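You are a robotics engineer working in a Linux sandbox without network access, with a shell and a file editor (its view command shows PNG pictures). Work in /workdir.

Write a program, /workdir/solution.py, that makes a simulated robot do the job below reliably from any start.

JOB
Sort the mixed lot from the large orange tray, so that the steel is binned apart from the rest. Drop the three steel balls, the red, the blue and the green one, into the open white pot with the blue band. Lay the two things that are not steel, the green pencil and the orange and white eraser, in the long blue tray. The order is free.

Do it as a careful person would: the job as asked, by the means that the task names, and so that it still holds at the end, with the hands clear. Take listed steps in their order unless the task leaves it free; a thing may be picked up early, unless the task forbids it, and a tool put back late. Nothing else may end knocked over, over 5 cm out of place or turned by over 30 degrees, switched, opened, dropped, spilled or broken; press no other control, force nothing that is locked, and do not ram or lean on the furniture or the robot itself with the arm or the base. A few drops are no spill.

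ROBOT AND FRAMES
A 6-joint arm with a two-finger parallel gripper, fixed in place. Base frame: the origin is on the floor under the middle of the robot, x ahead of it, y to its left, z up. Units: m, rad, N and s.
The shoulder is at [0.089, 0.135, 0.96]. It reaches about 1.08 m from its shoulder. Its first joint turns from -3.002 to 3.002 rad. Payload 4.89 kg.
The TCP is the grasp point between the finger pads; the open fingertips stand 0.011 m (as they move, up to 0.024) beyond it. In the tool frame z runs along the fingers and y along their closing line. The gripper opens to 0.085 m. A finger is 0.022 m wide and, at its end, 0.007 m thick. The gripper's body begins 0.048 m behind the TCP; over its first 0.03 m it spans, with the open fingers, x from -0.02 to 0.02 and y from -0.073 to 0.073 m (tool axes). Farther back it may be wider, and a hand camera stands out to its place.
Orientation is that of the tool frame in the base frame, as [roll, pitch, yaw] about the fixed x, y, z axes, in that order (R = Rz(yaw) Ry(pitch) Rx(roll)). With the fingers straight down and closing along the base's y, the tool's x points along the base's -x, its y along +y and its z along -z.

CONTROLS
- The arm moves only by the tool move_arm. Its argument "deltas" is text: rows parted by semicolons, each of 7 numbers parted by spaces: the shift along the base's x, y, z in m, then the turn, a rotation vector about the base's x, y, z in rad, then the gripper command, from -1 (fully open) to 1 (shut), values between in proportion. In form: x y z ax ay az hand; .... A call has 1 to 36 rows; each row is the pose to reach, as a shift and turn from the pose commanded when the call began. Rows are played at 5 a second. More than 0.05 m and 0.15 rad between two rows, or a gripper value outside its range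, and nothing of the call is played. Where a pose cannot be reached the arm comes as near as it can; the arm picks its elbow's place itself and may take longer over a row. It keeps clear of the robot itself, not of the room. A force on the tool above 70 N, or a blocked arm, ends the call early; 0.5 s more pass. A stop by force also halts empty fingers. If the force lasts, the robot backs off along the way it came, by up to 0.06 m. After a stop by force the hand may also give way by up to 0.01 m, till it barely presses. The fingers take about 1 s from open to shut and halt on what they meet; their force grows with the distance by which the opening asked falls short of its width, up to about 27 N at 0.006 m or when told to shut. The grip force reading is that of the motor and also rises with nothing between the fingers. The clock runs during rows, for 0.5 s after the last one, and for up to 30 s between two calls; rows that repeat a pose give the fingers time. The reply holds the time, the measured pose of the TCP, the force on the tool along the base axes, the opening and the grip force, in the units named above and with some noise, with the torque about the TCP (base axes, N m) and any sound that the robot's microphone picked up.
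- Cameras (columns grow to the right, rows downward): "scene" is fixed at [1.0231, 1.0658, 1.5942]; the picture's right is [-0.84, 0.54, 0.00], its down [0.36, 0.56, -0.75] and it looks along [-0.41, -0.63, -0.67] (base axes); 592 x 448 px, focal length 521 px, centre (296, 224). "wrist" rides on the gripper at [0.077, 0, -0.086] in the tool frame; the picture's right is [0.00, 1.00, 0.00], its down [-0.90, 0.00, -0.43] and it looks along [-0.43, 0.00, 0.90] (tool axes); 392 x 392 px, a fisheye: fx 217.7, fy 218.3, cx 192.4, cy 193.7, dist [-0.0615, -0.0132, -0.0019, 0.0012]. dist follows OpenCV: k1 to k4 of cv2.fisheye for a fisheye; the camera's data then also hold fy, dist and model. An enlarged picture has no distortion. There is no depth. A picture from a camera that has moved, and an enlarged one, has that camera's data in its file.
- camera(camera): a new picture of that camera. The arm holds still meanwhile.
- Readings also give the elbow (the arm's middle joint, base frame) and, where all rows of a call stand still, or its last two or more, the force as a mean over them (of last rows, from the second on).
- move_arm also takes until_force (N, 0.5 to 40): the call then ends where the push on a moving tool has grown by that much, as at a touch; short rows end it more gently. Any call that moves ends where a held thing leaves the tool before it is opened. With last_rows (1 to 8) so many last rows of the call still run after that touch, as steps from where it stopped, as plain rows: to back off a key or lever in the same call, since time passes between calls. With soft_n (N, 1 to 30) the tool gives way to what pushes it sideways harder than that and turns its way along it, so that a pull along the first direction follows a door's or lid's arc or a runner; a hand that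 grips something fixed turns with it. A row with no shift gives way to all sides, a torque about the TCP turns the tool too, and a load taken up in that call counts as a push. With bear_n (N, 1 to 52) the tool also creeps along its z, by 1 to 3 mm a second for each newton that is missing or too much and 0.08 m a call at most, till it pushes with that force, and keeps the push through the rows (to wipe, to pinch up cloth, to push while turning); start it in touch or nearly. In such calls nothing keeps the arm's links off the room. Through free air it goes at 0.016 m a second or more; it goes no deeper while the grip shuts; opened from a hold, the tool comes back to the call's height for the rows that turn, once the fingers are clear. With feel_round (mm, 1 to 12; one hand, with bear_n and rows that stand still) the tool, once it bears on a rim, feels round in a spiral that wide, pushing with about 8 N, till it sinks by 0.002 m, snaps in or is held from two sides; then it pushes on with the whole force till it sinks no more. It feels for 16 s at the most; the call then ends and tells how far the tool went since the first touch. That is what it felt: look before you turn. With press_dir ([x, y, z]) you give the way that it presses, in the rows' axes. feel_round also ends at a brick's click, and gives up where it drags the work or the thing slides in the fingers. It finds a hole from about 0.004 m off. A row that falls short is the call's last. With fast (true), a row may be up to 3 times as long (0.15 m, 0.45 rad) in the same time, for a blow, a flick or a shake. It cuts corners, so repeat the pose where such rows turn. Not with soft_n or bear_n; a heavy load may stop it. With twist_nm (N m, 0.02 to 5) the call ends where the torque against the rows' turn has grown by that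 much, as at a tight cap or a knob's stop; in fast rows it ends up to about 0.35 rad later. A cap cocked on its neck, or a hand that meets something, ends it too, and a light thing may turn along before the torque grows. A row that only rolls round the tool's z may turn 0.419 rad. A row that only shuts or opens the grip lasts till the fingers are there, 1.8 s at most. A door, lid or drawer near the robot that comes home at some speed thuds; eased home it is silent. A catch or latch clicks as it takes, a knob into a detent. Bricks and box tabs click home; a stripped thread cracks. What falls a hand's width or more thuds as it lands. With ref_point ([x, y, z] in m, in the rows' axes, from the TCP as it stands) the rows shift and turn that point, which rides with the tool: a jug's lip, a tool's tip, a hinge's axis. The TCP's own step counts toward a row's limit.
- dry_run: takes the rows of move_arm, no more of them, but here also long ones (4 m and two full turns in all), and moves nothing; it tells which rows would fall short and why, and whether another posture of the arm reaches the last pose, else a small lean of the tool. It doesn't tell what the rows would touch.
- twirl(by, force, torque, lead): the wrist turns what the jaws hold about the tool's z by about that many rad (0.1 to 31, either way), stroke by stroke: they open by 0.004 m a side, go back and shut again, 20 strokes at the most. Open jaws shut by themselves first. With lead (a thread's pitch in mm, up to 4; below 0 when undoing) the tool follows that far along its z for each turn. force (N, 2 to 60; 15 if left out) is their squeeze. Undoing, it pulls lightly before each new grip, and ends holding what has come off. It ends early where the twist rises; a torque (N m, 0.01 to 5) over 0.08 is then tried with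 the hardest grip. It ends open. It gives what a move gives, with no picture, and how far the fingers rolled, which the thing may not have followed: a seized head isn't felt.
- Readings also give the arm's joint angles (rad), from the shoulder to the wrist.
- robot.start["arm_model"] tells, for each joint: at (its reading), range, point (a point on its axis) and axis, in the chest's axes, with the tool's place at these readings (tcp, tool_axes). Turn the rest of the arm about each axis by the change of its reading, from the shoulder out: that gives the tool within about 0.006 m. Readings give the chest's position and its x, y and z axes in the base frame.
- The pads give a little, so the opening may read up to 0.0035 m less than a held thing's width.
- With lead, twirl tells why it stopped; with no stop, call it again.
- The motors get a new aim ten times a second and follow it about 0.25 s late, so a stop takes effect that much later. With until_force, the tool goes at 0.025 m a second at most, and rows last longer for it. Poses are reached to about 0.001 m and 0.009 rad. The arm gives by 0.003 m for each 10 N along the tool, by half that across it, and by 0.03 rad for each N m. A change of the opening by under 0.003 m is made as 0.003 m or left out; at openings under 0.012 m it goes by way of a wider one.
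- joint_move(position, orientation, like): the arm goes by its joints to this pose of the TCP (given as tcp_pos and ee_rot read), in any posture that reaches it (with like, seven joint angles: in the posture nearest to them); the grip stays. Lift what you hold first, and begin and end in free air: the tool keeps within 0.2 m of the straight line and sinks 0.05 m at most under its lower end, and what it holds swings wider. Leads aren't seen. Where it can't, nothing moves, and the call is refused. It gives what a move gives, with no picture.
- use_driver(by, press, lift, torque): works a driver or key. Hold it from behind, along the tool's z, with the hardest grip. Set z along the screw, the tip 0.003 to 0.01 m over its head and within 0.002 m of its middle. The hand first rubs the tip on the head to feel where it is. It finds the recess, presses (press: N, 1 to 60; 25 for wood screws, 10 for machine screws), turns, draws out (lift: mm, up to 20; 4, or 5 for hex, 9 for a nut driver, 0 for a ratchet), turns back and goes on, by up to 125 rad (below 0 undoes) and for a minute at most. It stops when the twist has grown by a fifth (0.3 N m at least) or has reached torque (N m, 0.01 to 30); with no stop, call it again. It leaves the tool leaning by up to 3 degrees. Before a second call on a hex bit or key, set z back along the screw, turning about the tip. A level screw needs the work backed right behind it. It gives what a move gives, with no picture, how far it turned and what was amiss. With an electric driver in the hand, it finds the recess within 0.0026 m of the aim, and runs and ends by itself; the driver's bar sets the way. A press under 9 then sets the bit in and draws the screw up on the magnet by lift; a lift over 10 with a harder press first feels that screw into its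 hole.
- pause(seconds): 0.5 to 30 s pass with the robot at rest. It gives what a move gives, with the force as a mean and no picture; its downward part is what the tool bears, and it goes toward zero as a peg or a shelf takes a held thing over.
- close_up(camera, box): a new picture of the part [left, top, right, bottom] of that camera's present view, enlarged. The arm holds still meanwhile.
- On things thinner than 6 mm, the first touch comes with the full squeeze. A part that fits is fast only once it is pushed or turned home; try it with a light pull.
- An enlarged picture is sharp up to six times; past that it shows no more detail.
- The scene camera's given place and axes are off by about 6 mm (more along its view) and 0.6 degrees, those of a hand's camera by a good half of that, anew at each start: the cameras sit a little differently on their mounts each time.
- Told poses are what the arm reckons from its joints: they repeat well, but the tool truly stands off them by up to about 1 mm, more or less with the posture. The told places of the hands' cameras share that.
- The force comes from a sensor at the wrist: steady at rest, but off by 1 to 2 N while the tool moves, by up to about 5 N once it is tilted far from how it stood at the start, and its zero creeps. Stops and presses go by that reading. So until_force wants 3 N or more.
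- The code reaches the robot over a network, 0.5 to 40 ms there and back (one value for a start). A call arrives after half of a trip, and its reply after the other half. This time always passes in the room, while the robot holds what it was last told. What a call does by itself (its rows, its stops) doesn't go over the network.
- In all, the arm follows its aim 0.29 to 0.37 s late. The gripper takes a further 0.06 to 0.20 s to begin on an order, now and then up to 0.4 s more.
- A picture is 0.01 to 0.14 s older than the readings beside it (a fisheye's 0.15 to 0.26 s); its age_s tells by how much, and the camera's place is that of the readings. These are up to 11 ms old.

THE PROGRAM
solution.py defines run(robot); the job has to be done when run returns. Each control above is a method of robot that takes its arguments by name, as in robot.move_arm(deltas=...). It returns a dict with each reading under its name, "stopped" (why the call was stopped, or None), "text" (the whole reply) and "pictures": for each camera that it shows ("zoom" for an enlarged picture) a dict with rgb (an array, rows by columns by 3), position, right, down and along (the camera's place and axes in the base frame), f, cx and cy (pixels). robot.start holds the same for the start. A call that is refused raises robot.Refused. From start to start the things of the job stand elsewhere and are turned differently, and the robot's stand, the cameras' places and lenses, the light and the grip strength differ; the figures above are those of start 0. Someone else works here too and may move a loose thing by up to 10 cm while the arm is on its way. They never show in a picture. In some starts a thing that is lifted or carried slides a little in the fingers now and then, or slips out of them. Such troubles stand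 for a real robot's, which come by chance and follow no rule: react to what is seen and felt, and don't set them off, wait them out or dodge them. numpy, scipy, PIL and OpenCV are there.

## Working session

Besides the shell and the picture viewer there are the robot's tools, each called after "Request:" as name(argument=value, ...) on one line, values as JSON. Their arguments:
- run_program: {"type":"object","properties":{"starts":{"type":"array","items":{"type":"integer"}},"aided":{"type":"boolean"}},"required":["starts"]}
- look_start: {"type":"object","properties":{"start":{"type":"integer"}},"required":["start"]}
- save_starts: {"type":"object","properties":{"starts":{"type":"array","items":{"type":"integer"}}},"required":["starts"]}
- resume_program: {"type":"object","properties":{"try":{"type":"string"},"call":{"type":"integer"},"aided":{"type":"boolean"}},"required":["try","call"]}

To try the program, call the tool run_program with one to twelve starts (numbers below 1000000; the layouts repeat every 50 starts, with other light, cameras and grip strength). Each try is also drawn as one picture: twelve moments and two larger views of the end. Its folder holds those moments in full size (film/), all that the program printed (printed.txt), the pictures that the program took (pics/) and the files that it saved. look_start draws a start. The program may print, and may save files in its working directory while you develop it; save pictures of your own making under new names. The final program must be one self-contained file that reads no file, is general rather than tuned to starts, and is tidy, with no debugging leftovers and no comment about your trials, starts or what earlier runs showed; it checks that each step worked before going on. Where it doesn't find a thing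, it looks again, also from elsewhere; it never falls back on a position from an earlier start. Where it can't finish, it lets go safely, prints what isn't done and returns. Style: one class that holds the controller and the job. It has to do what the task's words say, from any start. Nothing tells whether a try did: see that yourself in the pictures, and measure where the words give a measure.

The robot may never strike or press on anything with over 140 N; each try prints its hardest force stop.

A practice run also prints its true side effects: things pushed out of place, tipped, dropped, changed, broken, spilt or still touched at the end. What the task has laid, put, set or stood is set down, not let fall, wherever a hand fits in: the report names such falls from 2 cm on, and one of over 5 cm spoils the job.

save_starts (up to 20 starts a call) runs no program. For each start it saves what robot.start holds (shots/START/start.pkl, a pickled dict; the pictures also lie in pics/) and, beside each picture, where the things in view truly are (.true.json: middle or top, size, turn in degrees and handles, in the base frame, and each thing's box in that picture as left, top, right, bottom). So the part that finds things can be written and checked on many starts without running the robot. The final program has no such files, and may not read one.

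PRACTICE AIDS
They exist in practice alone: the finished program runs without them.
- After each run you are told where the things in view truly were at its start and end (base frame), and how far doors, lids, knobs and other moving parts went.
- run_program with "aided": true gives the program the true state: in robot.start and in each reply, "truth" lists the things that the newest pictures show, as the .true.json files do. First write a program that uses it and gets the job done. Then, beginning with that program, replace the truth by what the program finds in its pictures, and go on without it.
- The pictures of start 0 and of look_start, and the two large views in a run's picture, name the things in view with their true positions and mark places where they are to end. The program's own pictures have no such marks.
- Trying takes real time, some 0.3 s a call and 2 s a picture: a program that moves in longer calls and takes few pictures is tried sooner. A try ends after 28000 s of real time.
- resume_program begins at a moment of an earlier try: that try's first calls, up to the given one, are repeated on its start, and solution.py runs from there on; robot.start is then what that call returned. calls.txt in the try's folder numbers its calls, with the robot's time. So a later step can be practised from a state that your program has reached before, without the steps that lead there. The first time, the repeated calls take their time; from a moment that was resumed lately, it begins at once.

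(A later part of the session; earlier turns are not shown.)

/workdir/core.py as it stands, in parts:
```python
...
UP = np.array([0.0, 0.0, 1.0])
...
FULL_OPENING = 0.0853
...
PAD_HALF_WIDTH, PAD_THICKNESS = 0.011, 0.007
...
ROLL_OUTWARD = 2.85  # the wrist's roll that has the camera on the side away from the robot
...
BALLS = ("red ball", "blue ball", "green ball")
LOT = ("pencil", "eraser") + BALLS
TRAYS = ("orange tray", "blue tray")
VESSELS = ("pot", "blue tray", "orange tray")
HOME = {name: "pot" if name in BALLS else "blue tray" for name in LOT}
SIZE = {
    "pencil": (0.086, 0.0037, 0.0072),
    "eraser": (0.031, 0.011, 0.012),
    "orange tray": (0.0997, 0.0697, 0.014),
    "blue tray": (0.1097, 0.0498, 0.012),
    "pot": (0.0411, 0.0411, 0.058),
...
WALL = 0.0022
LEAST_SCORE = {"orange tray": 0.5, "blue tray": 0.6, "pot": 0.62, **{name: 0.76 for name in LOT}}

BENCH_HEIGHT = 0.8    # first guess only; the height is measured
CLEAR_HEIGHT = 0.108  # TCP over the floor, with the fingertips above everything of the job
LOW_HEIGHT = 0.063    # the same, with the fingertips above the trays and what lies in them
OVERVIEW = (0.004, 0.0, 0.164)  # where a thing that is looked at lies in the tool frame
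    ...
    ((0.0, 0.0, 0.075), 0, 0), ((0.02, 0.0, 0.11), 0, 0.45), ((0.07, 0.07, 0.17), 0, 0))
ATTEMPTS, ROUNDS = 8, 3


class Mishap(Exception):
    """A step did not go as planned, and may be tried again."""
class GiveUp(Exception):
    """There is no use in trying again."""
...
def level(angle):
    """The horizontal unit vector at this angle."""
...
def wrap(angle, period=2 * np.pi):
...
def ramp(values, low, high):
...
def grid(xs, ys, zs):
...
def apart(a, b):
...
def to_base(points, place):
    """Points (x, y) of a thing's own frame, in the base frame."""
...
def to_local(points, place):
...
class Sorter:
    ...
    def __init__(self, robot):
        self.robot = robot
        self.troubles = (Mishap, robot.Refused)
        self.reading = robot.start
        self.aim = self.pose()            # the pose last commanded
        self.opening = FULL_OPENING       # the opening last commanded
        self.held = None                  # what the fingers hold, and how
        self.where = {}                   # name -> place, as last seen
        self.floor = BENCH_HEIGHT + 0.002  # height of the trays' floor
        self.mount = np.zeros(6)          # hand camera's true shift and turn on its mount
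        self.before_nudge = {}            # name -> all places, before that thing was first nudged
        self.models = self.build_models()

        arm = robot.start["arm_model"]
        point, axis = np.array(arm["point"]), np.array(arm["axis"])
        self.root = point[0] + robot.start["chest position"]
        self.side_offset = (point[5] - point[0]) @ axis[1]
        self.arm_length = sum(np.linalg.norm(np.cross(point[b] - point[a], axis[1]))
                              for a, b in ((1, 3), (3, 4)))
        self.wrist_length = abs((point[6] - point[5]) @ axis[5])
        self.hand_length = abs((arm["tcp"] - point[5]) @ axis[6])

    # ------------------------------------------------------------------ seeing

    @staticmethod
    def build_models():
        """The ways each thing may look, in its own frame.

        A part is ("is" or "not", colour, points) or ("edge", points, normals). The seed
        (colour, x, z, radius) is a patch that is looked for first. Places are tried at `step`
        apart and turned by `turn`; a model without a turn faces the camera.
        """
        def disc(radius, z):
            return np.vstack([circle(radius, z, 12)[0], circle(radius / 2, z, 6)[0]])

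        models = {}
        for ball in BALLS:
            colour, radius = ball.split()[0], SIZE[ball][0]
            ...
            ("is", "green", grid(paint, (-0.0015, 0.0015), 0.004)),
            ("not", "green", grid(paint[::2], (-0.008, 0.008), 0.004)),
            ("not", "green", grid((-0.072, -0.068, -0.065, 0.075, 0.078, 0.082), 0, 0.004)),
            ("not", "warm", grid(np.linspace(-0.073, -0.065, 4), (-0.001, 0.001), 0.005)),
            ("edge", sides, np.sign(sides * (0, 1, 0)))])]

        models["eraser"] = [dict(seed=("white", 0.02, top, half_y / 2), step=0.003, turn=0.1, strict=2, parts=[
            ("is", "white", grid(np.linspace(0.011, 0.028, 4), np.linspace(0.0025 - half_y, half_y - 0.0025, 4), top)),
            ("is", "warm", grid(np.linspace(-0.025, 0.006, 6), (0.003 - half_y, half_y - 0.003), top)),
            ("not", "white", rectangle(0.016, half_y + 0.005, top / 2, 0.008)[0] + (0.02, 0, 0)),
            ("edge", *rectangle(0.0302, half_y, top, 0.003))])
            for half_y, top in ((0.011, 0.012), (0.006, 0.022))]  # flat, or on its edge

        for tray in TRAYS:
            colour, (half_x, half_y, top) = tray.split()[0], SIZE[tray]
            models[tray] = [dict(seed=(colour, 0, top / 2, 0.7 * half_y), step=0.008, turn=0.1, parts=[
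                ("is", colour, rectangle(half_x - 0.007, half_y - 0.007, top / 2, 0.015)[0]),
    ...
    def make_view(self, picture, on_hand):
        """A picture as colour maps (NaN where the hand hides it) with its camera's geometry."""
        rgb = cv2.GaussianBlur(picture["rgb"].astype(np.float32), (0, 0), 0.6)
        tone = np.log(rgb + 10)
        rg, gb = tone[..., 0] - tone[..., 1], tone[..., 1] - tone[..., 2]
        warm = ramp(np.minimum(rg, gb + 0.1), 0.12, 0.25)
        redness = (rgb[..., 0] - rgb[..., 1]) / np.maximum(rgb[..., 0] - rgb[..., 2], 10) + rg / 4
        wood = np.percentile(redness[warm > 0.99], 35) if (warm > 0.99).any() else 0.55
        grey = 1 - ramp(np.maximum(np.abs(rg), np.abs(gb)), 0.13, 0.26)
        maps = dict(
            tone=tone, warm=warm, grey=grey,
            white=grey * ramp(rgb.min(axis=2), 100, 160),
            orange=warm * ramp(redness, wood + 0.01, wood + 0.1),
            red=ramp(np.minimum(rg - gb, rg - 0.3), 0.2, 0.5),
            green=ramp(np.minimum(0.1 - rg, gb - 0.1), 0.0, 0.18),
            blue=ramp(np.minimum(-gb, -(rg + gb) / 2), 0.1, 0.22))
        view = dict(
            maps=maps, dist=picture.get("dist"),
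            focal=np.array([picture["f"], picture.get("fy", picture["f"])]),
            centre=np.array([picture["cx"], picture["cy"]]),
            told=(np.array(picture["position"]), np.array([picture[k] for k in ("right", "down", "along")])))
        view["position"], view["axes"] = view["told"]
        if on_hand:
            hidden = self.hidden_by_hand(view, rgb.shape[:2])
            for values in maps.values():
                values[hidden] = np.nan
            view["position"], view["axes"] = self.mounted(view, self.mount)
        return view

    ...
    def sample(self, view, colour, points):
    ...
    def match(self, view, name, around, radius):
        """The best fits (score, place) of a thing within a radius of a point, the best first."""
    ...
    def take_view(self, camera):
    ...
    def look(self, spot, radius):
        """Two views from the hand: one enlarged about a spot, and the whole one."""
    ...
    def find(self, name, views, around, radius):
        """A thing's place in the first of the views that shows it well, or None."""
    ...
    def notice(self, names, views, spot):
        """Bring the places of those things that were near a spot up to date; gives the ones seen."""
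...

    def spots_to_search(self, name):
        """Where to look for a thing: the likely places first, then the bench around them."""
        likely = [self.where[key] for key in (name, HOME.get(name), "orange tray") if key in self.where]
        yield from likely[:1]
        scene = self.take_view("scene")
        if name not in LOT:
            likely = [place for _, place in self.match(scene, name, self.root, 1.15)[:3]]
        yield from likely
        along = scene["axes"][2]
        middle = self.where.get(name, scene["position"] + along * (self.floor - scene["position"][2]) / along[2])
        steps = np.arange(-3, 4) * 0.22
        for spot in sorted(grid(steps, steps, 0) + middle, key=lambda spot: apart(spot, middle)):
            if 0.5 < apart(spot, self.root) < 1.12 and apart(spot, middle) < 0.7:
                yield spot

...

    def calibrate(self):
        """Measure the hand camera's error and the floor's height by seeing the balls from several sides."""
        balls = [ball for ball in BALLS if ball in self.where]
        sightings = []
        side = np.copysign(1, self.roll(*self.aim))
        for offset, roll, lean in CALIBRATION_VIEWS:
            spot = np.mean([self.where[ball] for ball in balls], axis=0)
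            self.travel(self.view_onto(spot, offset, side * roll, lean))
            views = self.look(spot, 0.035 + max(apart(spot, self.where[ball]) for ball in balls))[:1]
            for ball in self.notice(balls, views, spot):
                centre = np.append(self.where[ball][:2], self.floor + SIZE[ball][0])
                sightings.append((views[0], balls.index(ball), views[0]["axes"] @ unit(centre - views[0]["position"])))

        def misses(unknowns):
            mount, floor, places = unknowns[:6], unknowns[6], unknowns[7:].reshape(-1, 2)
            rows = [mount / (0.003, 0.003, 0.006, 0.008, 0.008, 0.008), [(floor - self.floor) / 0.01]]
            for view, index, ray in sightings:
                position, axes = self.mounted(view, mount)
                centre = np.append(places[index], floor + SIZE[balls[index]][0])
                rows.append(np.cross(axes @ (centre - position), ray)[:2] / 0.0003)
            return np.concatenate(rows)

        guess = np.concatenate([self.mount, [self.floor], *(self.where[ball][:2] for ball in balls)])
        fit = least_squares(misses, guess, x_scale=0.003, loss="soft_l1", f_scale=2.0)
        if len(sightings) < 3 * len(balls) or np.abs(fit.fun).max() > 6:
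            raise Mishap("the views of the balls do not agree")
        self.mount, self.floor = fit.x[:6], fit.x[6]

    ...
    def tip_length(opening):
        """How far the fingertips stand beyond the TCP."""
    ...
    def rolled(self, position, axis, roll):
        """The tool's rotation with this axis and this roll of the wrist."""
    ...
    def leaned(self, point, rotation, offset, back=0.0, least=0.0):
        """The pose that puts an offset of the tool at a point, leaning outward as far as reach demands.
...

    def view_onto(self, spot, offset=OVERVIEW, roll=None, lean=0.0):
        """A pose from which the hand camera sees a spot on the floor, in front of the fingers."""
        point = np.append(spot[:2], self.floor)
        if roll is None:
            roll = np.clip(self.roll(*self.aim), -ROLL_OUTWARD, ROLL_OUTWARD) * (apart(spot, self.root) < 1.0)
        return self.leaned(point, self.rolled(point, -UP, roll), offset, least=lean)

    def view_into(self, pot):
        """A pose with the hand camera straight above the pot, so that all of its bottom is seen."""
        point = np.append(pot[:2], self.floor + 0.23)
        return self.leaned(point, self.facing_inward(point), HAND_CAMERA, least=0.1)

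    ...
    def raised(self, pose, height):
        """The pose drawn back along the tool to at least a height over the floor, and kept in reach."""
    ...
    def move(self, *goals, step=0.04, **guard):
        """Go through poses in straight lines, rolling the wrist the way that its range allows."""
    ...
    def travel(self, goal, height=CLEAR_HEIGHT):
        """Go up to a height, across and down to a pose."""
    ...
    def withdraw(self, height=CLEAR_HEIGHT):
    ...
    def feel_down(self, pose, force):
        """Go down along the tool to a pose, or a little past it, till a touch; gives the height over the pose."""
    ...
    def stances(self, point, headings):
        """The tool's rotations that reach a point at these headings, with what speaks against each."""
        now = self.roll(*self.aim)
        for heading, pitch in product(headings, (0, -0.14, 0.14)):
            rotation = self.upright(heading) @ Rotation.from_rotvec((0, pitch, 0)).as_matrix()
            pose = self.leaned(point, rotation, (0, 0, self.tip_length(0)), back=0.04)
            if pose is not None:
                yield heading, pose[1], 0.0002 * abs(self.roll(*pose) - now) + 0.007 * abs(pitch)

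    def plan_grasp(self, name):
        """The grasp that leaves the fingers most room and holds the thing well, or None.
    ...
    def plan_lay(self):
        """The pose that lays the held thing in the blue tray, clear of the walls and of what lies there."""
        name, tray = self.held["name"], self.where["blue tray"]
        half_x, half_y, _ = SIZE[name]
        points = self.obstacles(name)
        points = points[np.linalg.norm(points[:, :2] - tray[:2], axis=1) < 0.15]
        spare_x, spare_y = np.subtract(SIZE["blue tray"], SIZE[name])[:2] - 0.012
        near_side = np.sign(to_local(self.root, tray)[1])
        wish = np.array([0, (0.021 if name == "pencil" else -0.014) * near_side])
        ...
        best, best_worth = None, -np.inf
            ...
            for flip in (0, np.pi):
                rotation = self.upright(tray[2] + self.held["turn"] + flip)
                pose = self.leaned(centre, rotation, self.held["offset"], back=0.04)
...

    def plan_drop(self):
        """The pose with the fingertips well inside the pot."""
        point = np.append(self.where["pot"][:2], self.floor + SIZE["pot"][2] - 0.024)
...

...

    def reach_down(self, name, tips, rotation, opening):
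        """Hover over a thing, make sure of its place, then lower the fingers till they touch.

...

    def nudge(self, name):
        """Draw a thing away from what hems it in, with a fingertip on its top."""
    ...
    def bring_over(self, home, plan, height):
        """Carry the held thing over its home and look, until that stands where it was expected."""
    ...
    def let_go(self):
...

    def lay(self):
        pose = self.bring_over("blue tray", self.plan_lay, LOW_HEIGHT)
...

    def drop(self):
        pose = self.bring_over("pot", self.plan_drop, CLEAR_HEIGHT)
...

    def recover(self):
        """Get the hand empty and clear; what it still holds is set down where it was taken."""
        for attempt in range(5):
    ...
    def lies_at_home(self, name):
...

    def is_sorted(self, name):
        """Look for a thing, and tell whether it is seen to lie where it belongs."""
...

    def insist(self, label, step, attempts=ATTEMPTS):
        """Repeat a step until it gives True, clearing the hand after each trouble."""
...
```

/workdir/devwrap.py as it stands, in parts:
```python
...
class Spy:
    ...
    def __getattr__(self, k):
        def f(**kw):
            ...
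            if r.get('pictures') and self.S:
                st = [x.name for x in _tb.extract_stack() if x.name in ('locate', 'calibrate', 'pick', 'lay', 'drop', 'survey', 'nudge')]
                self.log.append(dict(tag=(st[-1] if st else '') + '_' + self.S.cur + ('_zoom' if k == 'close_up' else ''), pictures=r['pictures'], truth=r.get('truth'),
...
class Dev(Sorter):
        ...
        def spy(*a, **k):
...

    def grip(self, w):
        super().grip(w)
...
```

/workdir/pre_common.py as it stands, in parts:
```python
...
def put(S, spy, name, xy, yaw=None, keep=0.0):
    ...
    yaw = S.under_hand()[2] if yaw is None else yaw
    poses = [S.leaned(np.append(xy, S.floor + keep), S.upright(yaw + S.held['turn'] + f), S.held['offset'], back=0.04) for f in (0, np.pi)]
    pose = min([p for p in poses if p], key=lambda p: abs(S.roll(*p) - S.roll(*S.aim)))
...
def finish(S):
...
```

View /workdir/pics/b.png

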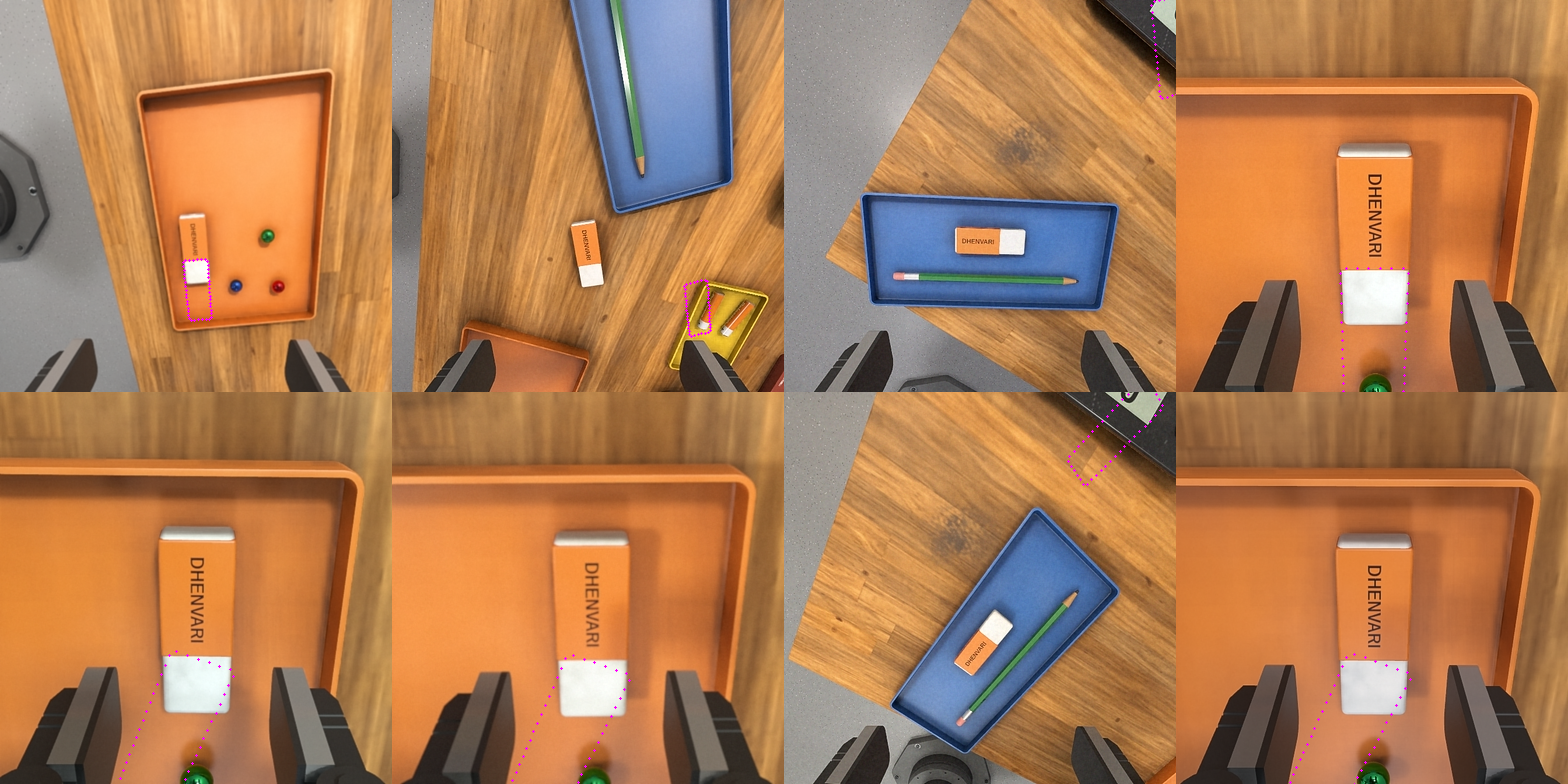

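View /workdir/pics/a.png

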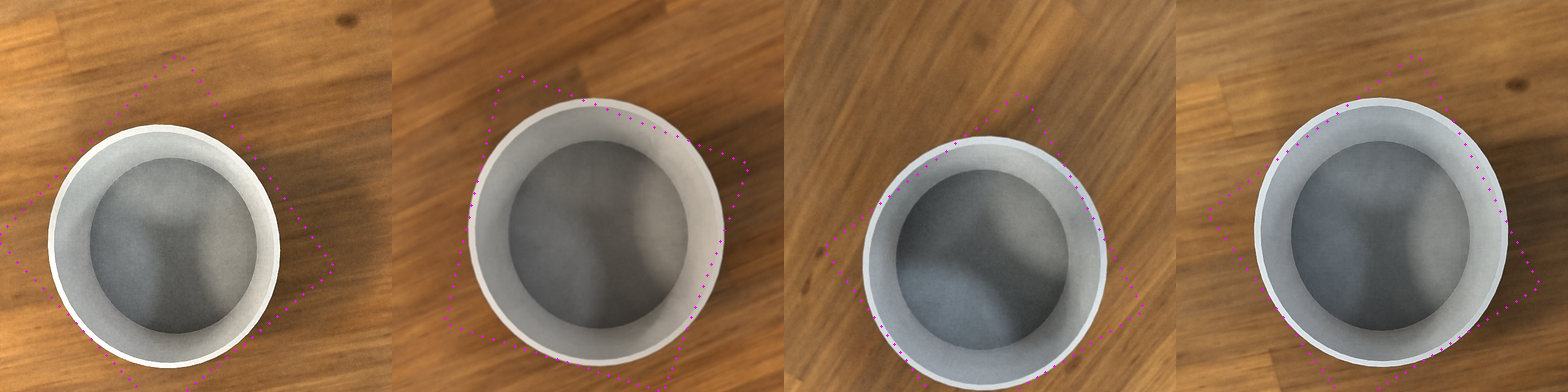

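```bash
cd /workdir && cp core.py core_v2.py && python - <<'EOF'
s=open('core.py').read()
def rep(a,b):
    global s
    assert s.count(a)==1,(s.count(a),a)
    s=s.replace(a,b)
def between(a,b,new):
    global s
    i=s.index(a); j=s.index(b,i)
    s=s[:i]+new+s[j:]

rep('''LOT = ("pencil", "eraser") + BALLS
''','''LOT = ("pencil", *BALLS, "eraser")
''')
rep('''LEAST_SCORE = {"orange tray": 0.5, "blue tray": 0.6, "pot": 0.62, **{name: 0.76 for name in LOT}}
''','''LEAST_SCORE = {"orange tray": 0.5, "blue tray": 0.6, "pot": 0.62, **dict.fromkeys(LOT, 0.76), "eraser": 0.82}
''')
rep('''ATTEMPTS, ROUNDS = 8, 3
''','''TURNING_PITCHES = (-0.52, 0.8)  # the tool's pitch as it takes a tipped eraser, and as it sets it down
ATTEMPTS, ROUNDS, TURNS = 8, 3, 9
''')
rep('''        self.models = self.build_models()

''','''        self.turns_left = TURNS           # moves that may still be spent on getting the eraser face up
        self.models = self.build_models()
        self.first_scene = self.make_view(robot.start["pictures"]["scene"], on_hand=False)

''')
rep('''            ("is", "warm", grid(np.linspace(-0.025, 0.006, 6)''','''            ("is", "tan", grid(np.linspace(-0.025, 0.006, 6)''')
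rep('''            tone=tone, warm=warm, grey=grey,
            white=grey * ramp(rgb.min(axis=2), 100, 160),
''','''            tone=tone, warm=warm, grey=grey,
            tan=ramp(np.minimum(rg + gb, 3 * rg), 0.2, 0.34),
            white=grey * ramp(rgb.min(axis=2), 100, 160) * (1 - ramp(np.abs(rg + gb), 0.18, 0.28)),
''')

between('    def spots_to_search(self, name):','    def calibrate(self):','''    def shows_print(self):
        """Whether the eraser, just seen, has its lettered face up: a dark line along the sleeve's middle."""
        place = self.where["eraser"]
        points = to_base(grid(np.linspace(-0.022, 0.002, 24), np.linspace(-0.007, 0.007, 15), 0), place)
        points = np.insert(points, 2, self.floor + SIZE["eraser"][2], axis=1).reshape(24, 15, 3)
        across = self.sample(self.look(place, 0.06)[0], "tone", points)[..., :2].mean(axis=(0, 2))
        return (np.minimum(across[:-10], across[10:]) - across[5:-5]).max() > 0.06

    def spots_to_search(self, name):
        """Where to look for a thing: the likely places first, then the bench around them."""
        scene = self.first_scene
        if name in self.where:
            yield from [self.where[name]] * 2
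        if name in LOT:
            yield from (self.where[key] for key in (HOME[name], "orange tray") if key in self.where)
        else:
            yield from (place for _, place in self.match(scene, name, self.root, 1.15)[:2])
            yield from (place for _, place in self.match(self.take_view("scene"), name, self.root, 1.15)[:3])
        along = scene["axes"][2]
        middle = self.where.get(name, scene["position"] + along * (self.floor - scene["position"][2]) / along[2])
        steps = np.arange(-3, 4) * 0.22
        for spot in sorted(grid(steps, steps, 0) + middle, key=lambda spot: apart(spot, middle)):
            if 0.5 < apart(spot, self.root) < 1.12 and apart(spot, middle) < 0.7:
                yield spot

    def locate(self, name):
        """Find a thing and look at it from above; gives the things seen there."""
        if not self.held:
            self.opening = FULL_OPENING
        roll = self.roll(*self.aim)
        for spot in self.spots_to_search(name):
            for _ in range(3):
                pot = spot if name == "pot" else self.where.get("pot", self.root)
                into_pot = apart(spot, pot) < SIZE["pot"][0]
                roll = np.clip(roll, -ROLL_OUTWARD, ROLL_OUTWARD) if apart(spot, self.root) < 1.0 else 0.0
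                pose = self.view_into(pot) if into_pot else self.view_onto(spot, OVERVIEW, roll)
                if pose is None:
                    break
                self.travel(pose)
                views = self.look(spot, 0.075 if into_pot else 0.14)
                place = self.find(name, views, spot, 0.2)
                if place is None:
                    break
                if apart(place, spot) < 0.015:
                    self.where[name] = place
                    others = [other for other in self.where if other not in (name, self.held and self.held["name"])]
                    return {name} | self.notice(others, views, place)
                spot = place
            roll = wrap(roll + 2.1)  # the next look is from another side
        raise GiveUp(f"the {name} is nowhere to be seen")

''')
between('    def view_onto(self','    def view_into(self','''    def view_onto(self, spot, offset, roll, lean=0.0):
        """A pose from which the hand camera sees a spot on the floor, in front of the fingers."""
        point = np.append(spot[:2], self.floor)
        return self.leaned(point, self.rolled(point, -UP, roll), offset, least=lean)

''')
rep('''    @staticmethod
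    def upright(heading):
        return np.column_stack([level(heading), level(heading - np.pi / 2), -UP])
''','''    @staticmethod
    def downward(heading, pitch=0.0):
        """The tool's rotation with its x at a heading and the fingers down, pitched about their closing line."""
        upright = np.column_stack([level(heading), level(heading - np.pi / 2), -UP])
        return upright @ Rotation.from_rotvec((0, pitch, 0)).as_matrix()
''')
rep('''            rotation = self.upright(heading) @ Rotation.from_rotvec((0, pitch, 0)).as_matrix()
            pose = self.leaned(point, rotation, (0, 0, self.tip_length(0)), back=0.04)
''','''            pose = self.leaned(point, self.downward(heading, pitch), (0, 0, self.tip_length(0)), back=0.04)
''')
rep('''rotation = self.upright(tray[2] + self.held["turn"] + flip)''','''rotation = self.downward(tray[2] + self.held["turn"] + flip)''')
rep('''    def plan_drop(self):
''','''    def plan_lay_across(self):
        """The pose that lays the held thing across the middle of the orange tray."""
        tray = self.where["orange tray"]
        poses = [self.leaned(np.append(tray[:2], self.floor), self.downward(tray[2] + self.held["turn"] + turn),
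                             self.held["offset"], back=0.04) for turn in (-np.pi / 2, np.pi / 2)]
        return min(filter(None, poses), key=lambda pose: abs(self.roll(*pose) - self.roll(*self.aim)), default=None)

    def plan_drop(self):
''')

between('    def reach_down(self','    def nudge(self','''    def touching(self, name, tips, rotation, opening):
        """The pose with the fingertips' middle at `tips` from a thing's place."""
        origin = np.append(self.where[name][:2], self.floor)
        return origin + tips - self.tip_length(opening) * rotation[:, 2], rotation

    def reach_down(self, name, tips, rotation, opening):
        """Hover over a thing, make sure of its place, then lower the fingers till they touch.

        Gives how much higher than planned they did.
        """
        pose = partial(self.touching, name, tips, rotation, opening)
        self.grip(opening)
        hover = LOW_HEIGHT + 0.006 + 1.5 * tips[2]
        for height in (CLEAR_HEIGHT, hover, hover):
            expected = self.where[name]
            self.travel(self.raised(pose(), hover), height)
            seen = self.notice([name], self.look(expected, SIZE[name][0] + 0.03), expected)
            along, across = np.abs(to_local(self.where[name], expected))
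            shift = np.hypot(along / 4 if name == "pencil" else along, across)
            turn = 0 if name in BALLS else abs(wrap(self.where[name][2] - expected[2], np.pi))
            if not seen or shift > 0.01 or turn > 0.08:
                raise Mishap("it has moved")
            if shift < 0.003:
                self.move(self.raised(pose(), LOW_HEIGHT - 0.004), step=0.01)
                return self.feel_down(pose(), 3.5)
        raise Mishap("it does not lie still")

    def take(self, name, height, width, turn):
        """Shut the fingers, which have touched down at a height, on a thing of this width, and lift it."""
        opening = self.opening
        if height > 0.0045:
            raise Mishap("a finger met something on its way down")
        self.shift((0.001 + self.tip_length(width) - self.tip_length(opening)) * UP)
        self.grip(0)
        if not 0.4 * width < self.reading["grip_width"] < width + 0.003:
            self.grip(opening)
            raise Mishap("the fingers missed it")
        origin = np.append(self.where[name][:2], self.floor + height)
        self.held = dict(name=name, width=self.reading["grip_width"], turn=turn,
                         offset=(origin - self.aim[0]) @ self.aim[1], taken_at=self.aim)
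        self.withdraw(LOW_HEIGHT)

    def pick(self, name):
        """Take up a thing that has just been located."""
        grasp = self.plan_grasp(name)
        if grasp is None:
            self.nudge(name)
            raise Mishap("there was no room for the fingers")
        height = self.reach_down(name, grasp["tips"], grasp["rotation"], grasp["opening"])
        self.take(name, height, grasp["width"], grasp["turn"])

''')
between('    def lay(self):','    def drop(self):','''    def set_down(self):
        """Ease the touch of the held thing, let go of it and leave."""
        self.shift(0.001 * UP)
        self.let_go()
        self.withdraw()

    def lay(self, tray, plan):
        if self.feel_down(self.bring_over(tray, plan, LOW_HEIGHT), 5) > 0.018:
            raise Mishap(f"something is in the way in the {tray}")
        self.set_down()

''')
rep('''    def recover(self):
''','''    def turn_over(self):
        """Bring a tipped eraser into the emptied orange tray or, once there, roll it onto its next face."""
        self.turns_left -= 1
        place, tray = self.where["eraser"], self.where["orange tray"]
        if apart(place, tray) > 0.02 or abs(np.cos(place[2] - tray[2])) > 0.3:
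            self.pick("eraser")
            self.lay("orange tray", self.plan_lay_across)
            return
        turn = np.copysign(np.pi / 2, to_local(self.where["pot"], place)[1])  # the hand tilts away from the pot
        before, after = (self.downward(place[2] + turn, pitch) for pitch in TURNING_PITCHES)
        length = 2 * SIZE["eraser"][0]
        pose = self.touching("eraser", PAD_HALF_WIDTH * abs(before[2, 0]) * UP, before, length + 0.014)
        self.grip(length + 0.014)
        self.travel(self.raised(pose, LOW_HEIGHT))
        self.take("eraser", self.feel_down(pose, 3.5), length, turn)
        position = np.append(tray[:2], self.floor) - after @ self.held["offset"]
        self.move((position + 0.025 * UP, after), step=0.01)
        if self.move((position, after), step=0.002, until_force=4):
            raise Mishap("it did not touch down")
        self.set_down()

    def recover(self):
''')
between('    def is_sorted(self','    def insist(self','''    def inspect(self, name):
        """Look for a thing and tell how it lies: "home", "astray" or "tipped"."""
        seen = self.locate(name)
        if name == "eraser" and self.turns_left and not self.shows_print():
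            return "tipped"
        if HOME[name] not in seen and self.lies_at_home(name):
            self.locate(HOME[name])
        return "home" if self.lies_at_home(name) else "astray"

    def is_sorted(self, name):
        return self.inspect(name) == "home"

    def survey(self):
        """Find the lot, get to know the hand camera by it, and find the places that it is to go to."""
        self.locate("orange tray")
        tray = self.where["orange tray"]
        views = self.look(tray, 0.14)
        for name in LOT:
            place = self.find(name, views, tray, 0.12)
            if place is not None:
                self.where[name] = place
        if "eraser" in self.where and not self.shows_print():
            self.turns_left = 0  # its faces cannot be told apart
        if not any(ball in self.where for ball in BALLS):
            self.locate(BALLS[0])
        self.calibrate()
        self.locate("pot")
        self.locate("blue tray")
        return True

    def sort(self, name):
        """Do the next step that a thing needs; True where it is seen to need none."""
        state = self.inspect(name)
        if state == "tipped":
            self.turn_over()
        elif state == "astray":
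            self.pick(name)
            if name in BALLS:
                self.drop()
            else:
                self.lay("blue tray", self.plan_lay)
        return state == "home"

''')
open('core.py','w').write(s)

d=open('devwrap.py').read()
d=d.replace("'survey', 'nudge')","'survey', 'nudge', 'shows_print', 'turn_over')")
d=d.replace("    def grip(self, w):","""    def shows_print(self):
        r = super().shows_print(); t = [t for t in self.robot.log[-1]['truth'] or [] if t['name'] == 'eraser']
        print(f"  [{self.robot.clock}] #{len(self.robot.log)-1} PRINT {r} true tilt {t and t[0].get('tilt')}")
        if t and r != (t[0].get('tilt') < 45): print('PRINT WRONG')
        return r

    def grip(self, w):""")
open('devwrap.py','w').write(d)
p=open('pre_common.py').read().replace('S.upright','S.downward'); open('pre_common.py','w').write(p)
EOF
awk 'length>120{print FILENAME": "FNR": "length}' core.py; grep -n "upright" core.py; python t9.py eraser 'runs/01[06]*'
```

```text
507:        upright = np.column_stack([level(heading), level(heading - np.pi / 2), -UP])
508:        return upright @ Rotation.from_rotvec((0, pitch, 0)).as_matrix()
('eraser', 'loca') 70 med 0.94 err med 1.2 max 3.0
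  low [('0.88', '016_start23#46'), ('0.91', '010_start24#34'), ('0.91', '016_start27#36'), ('0.91', '016_start23#49'), ('0.91', '010_start15#42'), ('0.92', '010_start4#36')]
  false [('0.82', '016_start23#40'), ('0.78', '010_start58#38'), ('0.75', '016_start103#74'), ('0.74', '016_start23#38')]
('eraser', 'pick') 22 med 0.92 err med 1.4 max 2.4
  low [('0.91', '016_start23#42'), ('0.91', '010_start4#38'), ('0.91', '016_start21#42'), ('0.91', '010_start7#34'), ('0.91', '016_start27#38'), ('0.92', '016_start26#38')]
  false [('0.77', '016_start17#34'), ('0.75', '016_start8#40'), ('0.75', '016_start21#42'), ('0.73', '010_start7#34')]
```

```bash
cd /workdir && cat > pre4.py <<'EOF'


def prestep(S, spy):
    S.survey()
    for n in LOT[:-1]: S.insist(n, partial(S.sort, n))
    k = 1 + int(abs(spy.start['tcp_pos'][1]) * 1e4) % 3
    print('STAGE quarter turns', k)
    set_down, grip = S.set_down, S.grip
    def sd(): spy.camera(camera='scene'); set_down()
    def gr(w):
        grip(w)
        if w == 0: spy.camera(camera='scene')
    S.set_down, S.grip = sd, gr
    for _ in range(k + 1):
        S.inspect('eraser'); S.turn_over()
    S.set_down, S.grip = set_down, grip
    S.inspect('eraser'); S.pick('eraser'); S.lay('blue tray', S.plan_lay)
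    S.turns_left = TURNS
    print('STAGED')
    finish(S)
EOF
cat core.py devwrap.py pre_common.py pre4.py > solution.py
```

```text
(no output)
```

Request:
run_program(starts=[16,21,23], aided=true)

```text
start 16: the program ran to its end; ended at 590 s after 385 calls; force stops 0; side effects: none; picture: runs/017_start16/film.png
truly, at the start (base frame, m): red ball middle [0.689, 0.499, 0.808], turned -45.0 degrees; ball pot middle [0.852, 0.442, 0.83], turned -158.0 degrees; blue ball middle [0.658, 0.474, 0.808], turned -45.0 degrees; green ball middle [0.647, 0.527, 0.808], turned -45.0 degrees; eraser middle [0.601, 0.573, 0.808], turned -45.0 degrees; blue rail tray top [0.407, 0.782, 0.802], turned -13.0 degrees; pencil middle [0.59, 0.491, 0.806], turned -45.0 degrees
truly, at the end (base frame, m): ball pot middle [0.852, 0.442, 0.83], turned -158.0 degrees; eraser middle [0.412, 0.794, 0.808], turned 166.0 degrees; blue rail tray top [0.407, 0.782, 0.802], turned -13.0 degrees; pencil middle [0.404, 0.759, 0.806], turned -14.0 degrees; blue rail tray middle [0.407, 0.782, 0.807], turned -13.0 degrees; bench scale tare button middle [0.524, 0.889, 0.819], slid to -0.0 (shut 0.0, open 0.002); orange battery middle [0.603, 0.778, 0.807], turned -41.0 degrees; orange battery middle [0.625, 0.8, 0.807], turned -53.0 degrees; yellow battery tray middle [0.633, 0.774, 0.805], turned -39.0 degrees; grey battery middle [0.655, 0.757, 0.807], turned 33.0 degrees; bench scale middle [0.537, 0.99, 0.809], turned -40.0 degrees; orange block tray middle [0.622, 0.528, 0.808], turned -45.0 degrees; silver ball middle [0.728, 0.706, 0.811], turned -45.0 degrees; wooden ball dish middle [0.732, 0.689, 0.811], turned -45.0 degrees; battery tester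 middle [0.74, 0.836, 0.808], turned -37.0 degrees; test key middle [0.75, 0.817, 0.818], slid to -0.0 (shut 0.0, open 0.003)
truly, parts that move: yellow release key slides from 0 (shut) to 5 (open) mm: -0 at the start, -0 to -0 on the way, -0 at the end; green lever turns from 0 (shut) to 360 (open) degrees: -0 at the start, -0 to -0 on the way, -0 at the end; bench scale tare button slides from 0 (shut) to 2 (open) mm: -0 at the start, -0 to -0 on the way, -0 at the end; test key slides from 0 (shut) to 3 (open) mm: -0 at the start, -0 to -0 on the way, -0 at the end
STAGE quarter turns 2
STAGED
eraser: the fingers missed it
Everything is sorted.
END 589.7 cpu 64

start 21: the program ran to its end; ended at 532 s after 346 calls; force stops 0; side effects: none; picture: runs/017_start21/film.png
truly, at the start (base frame, m): red ball middle [0.76, 0.57, 0.808], turned -45.0 degrees; ball pot middle [0.887, 0.365, 0.83], turned 145.0 degrees; blue ball middle [0.728, 0.545, 0.808], turned -45.0 degrees; green ball middle [0.717, 0.598, 0.808], turned -45.0 degrees; eraser middle [0.671, 0.644, 0.808], turned -45.0 degrees; blue rail tray top [0.481, 0.712, 0.802], turned 138.0 degrees; pencil middle [0.661, 0.562, 0.806], turned -45.0 degrees
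truly, at the end (base frame, m): red ball middle [0.866, 0.387, 0.808], turned 56.0 degrees; ball pot middle [0.887, 0.364, 0.83], turned 145.0 degrees; blue ball middle [0.905, 0.348, 0.808], turned 133.0 degrees; green ball middle [0.887, 0.365, 0.808], turned -52.0 degrees; eraser middle [0.491, 0.723, 0.808], turned -42.0 degrees; blue rail tray top [0.482, 0.712, 0.802], turned 138.0 degrees; pencil middle [0.47, 0.695, 0.806], turned -42.0 degrees; blue rail tray middle [0.482, 0.712, 0.807], turned 138.0 degrees; orange block tray middle [0.688, 0.593, 0.808], turned -45.0 degrees; orange battery middle [0.674, 0.849, 0.807], turned -41.0 degrees; yellow battery tray middle [0.703, 0.845, 0.805], turned -39.0 degrees; bench scale tare button middle [0.595, 0.96, 0.819], slid to -0.0 (shut 0.0, open 0.002); grey battery middle [0.725, 0.828, 0.807], turned 33.0 degrees; silver ball middle [0.799, 0.777, 0.811], turned -45.0 degrees; wooden ball dish middle [0.802, 0.76, 0.811], turned -45.0 degrees; bench scale middle [0.608, 1.061, 0.809], turned -40.0 degrees
truly, parts that move: yellow release key slides from 0 (shut) to 5 (open) mm: -0 at the start, -0 to -0 on the way, -0 at the end; green lever turns from 0 (shut) to 360 (open) degrees: -0 at the start, -0 to -0 on the way, -0 at the end; bench scale tare button slides from 0 (shut) to 2 (open) mm: -0 at the start, -0 to -0 on the way, -0 at the end; lift switch slides from 0 (shut) to 5 (open) mm: 0 at the start, 0 to 0 on the way, 0 at the end; test key slides from 0 (shut) to 3 (open) mm: -0 at the start, -0 to -0 on the way, -0 at the end
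STAGE quarter turns 1
STAGED
Everything is sorted.
END 531.8 cpu 62

start 23: the program ran to its end; ended at 253 s after 168 calls; force stops 0; side effects: eraser tipped; picture: runs/017_start23/film.png
truly, at the start (base frame, m): red ball middle [0.654, 0.534, 0.808], turned -45.0 degrees; ball pot middle [0.844, 0.305, 0.83], turned -3.0 degrees; blue ball middle [0.622, 0.509, 0.808], turned -45.0 degrees; green ball middle [0.612, 0.562, 0.808], turned -45.0 degrees; eraser middle [0.566, 0.608, 0.808], turned -45.0 degrees; blue rail tray top [0.364, 0.739, 0.802], turned 51.0 degrees; pencil middle [0.555, 0.527, 0.806], turned -45.0 degrees; orange block tray middle [0.583, 0.555, 0.808], turned -45.0 degrees; blue rail tray middle [0.364, 0.739, 0.807], turned 51.0 degrees
truly, at the end (base frame, m): ball pot middle [0.845, 0.306, 0.83], turned -3.0 degrees; eraser middle [0.605, 0.525, 0.813], turned 44.0 degrees; blue rail tray top [0.364, 0.739, 0.802], turned 51.0 degrees; pencil middle [0.38, 0.726, 0.806], turned -130.0 degrees; orange block tray middle [0.583, 0.556, 0.808], turned -45.0 degrees; wooden ball dish middle [0.697, 0.725, 0.811], turned -45.0 degrees; silver ball middle [0.693, 0.741, 0.811], turned -45.0 degrees; yellow release key middle [0.846, 0.618, 0.838], slid to -0.0 (shut 0.0, open 0.005); grey battery middle [0.619, 0.792, 0.807], turned 33.0 degrees; start tile middle [0.863, 0.622, 0.825], turned -45.0 degrees; yellow battery tray middle [0.598, 0.81, 0.805], turned -39.0 degrees; orange battery middle [0.568, 0.813, 0.807], turned -41.0 degrees; orange battery middle [0.59, 0.835, 0.807], turned -53.0 degrees; blue rail tray middle [0.364, 0.739, 0.807], turned 51.0 degrees; medium rail middle [0.926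, 0.559, 0.818], turned -45.0 degrees; peg board middle [0.923, 0.636, 0.801], turned -45.0 degrees
truly, parts that move: yellow release key slides from 0 (shut) to 5 (open) mm: -0 at the start, -0 to -0 on the way, -0 at the end; green lever turns from 0 (shut) to 360 (open) degrees: -0 at the start, -0 to -0 on the way, -0 at the end; lift switch slides from 0 (shut) to 5 (open) mm: 0 at the start, 0 to 0 on the way, 0 at the end; bench scale tare button slides from 0 (shut) to 2 (open) mm: -0 at the start, -0 to -0 on the way, -0 at the end; test key slides from 0 (shut) to 3 (open) mm: -0 at the start, -0 to -0 on the way, -0 at the end
STAGE quarter turns 2
Traceback (most recent call last):
<run_path>.Mishap: stopped in row 5: the held thing left the tool; the commanded pose is now the measured one
END 252.9 cpu 23
```

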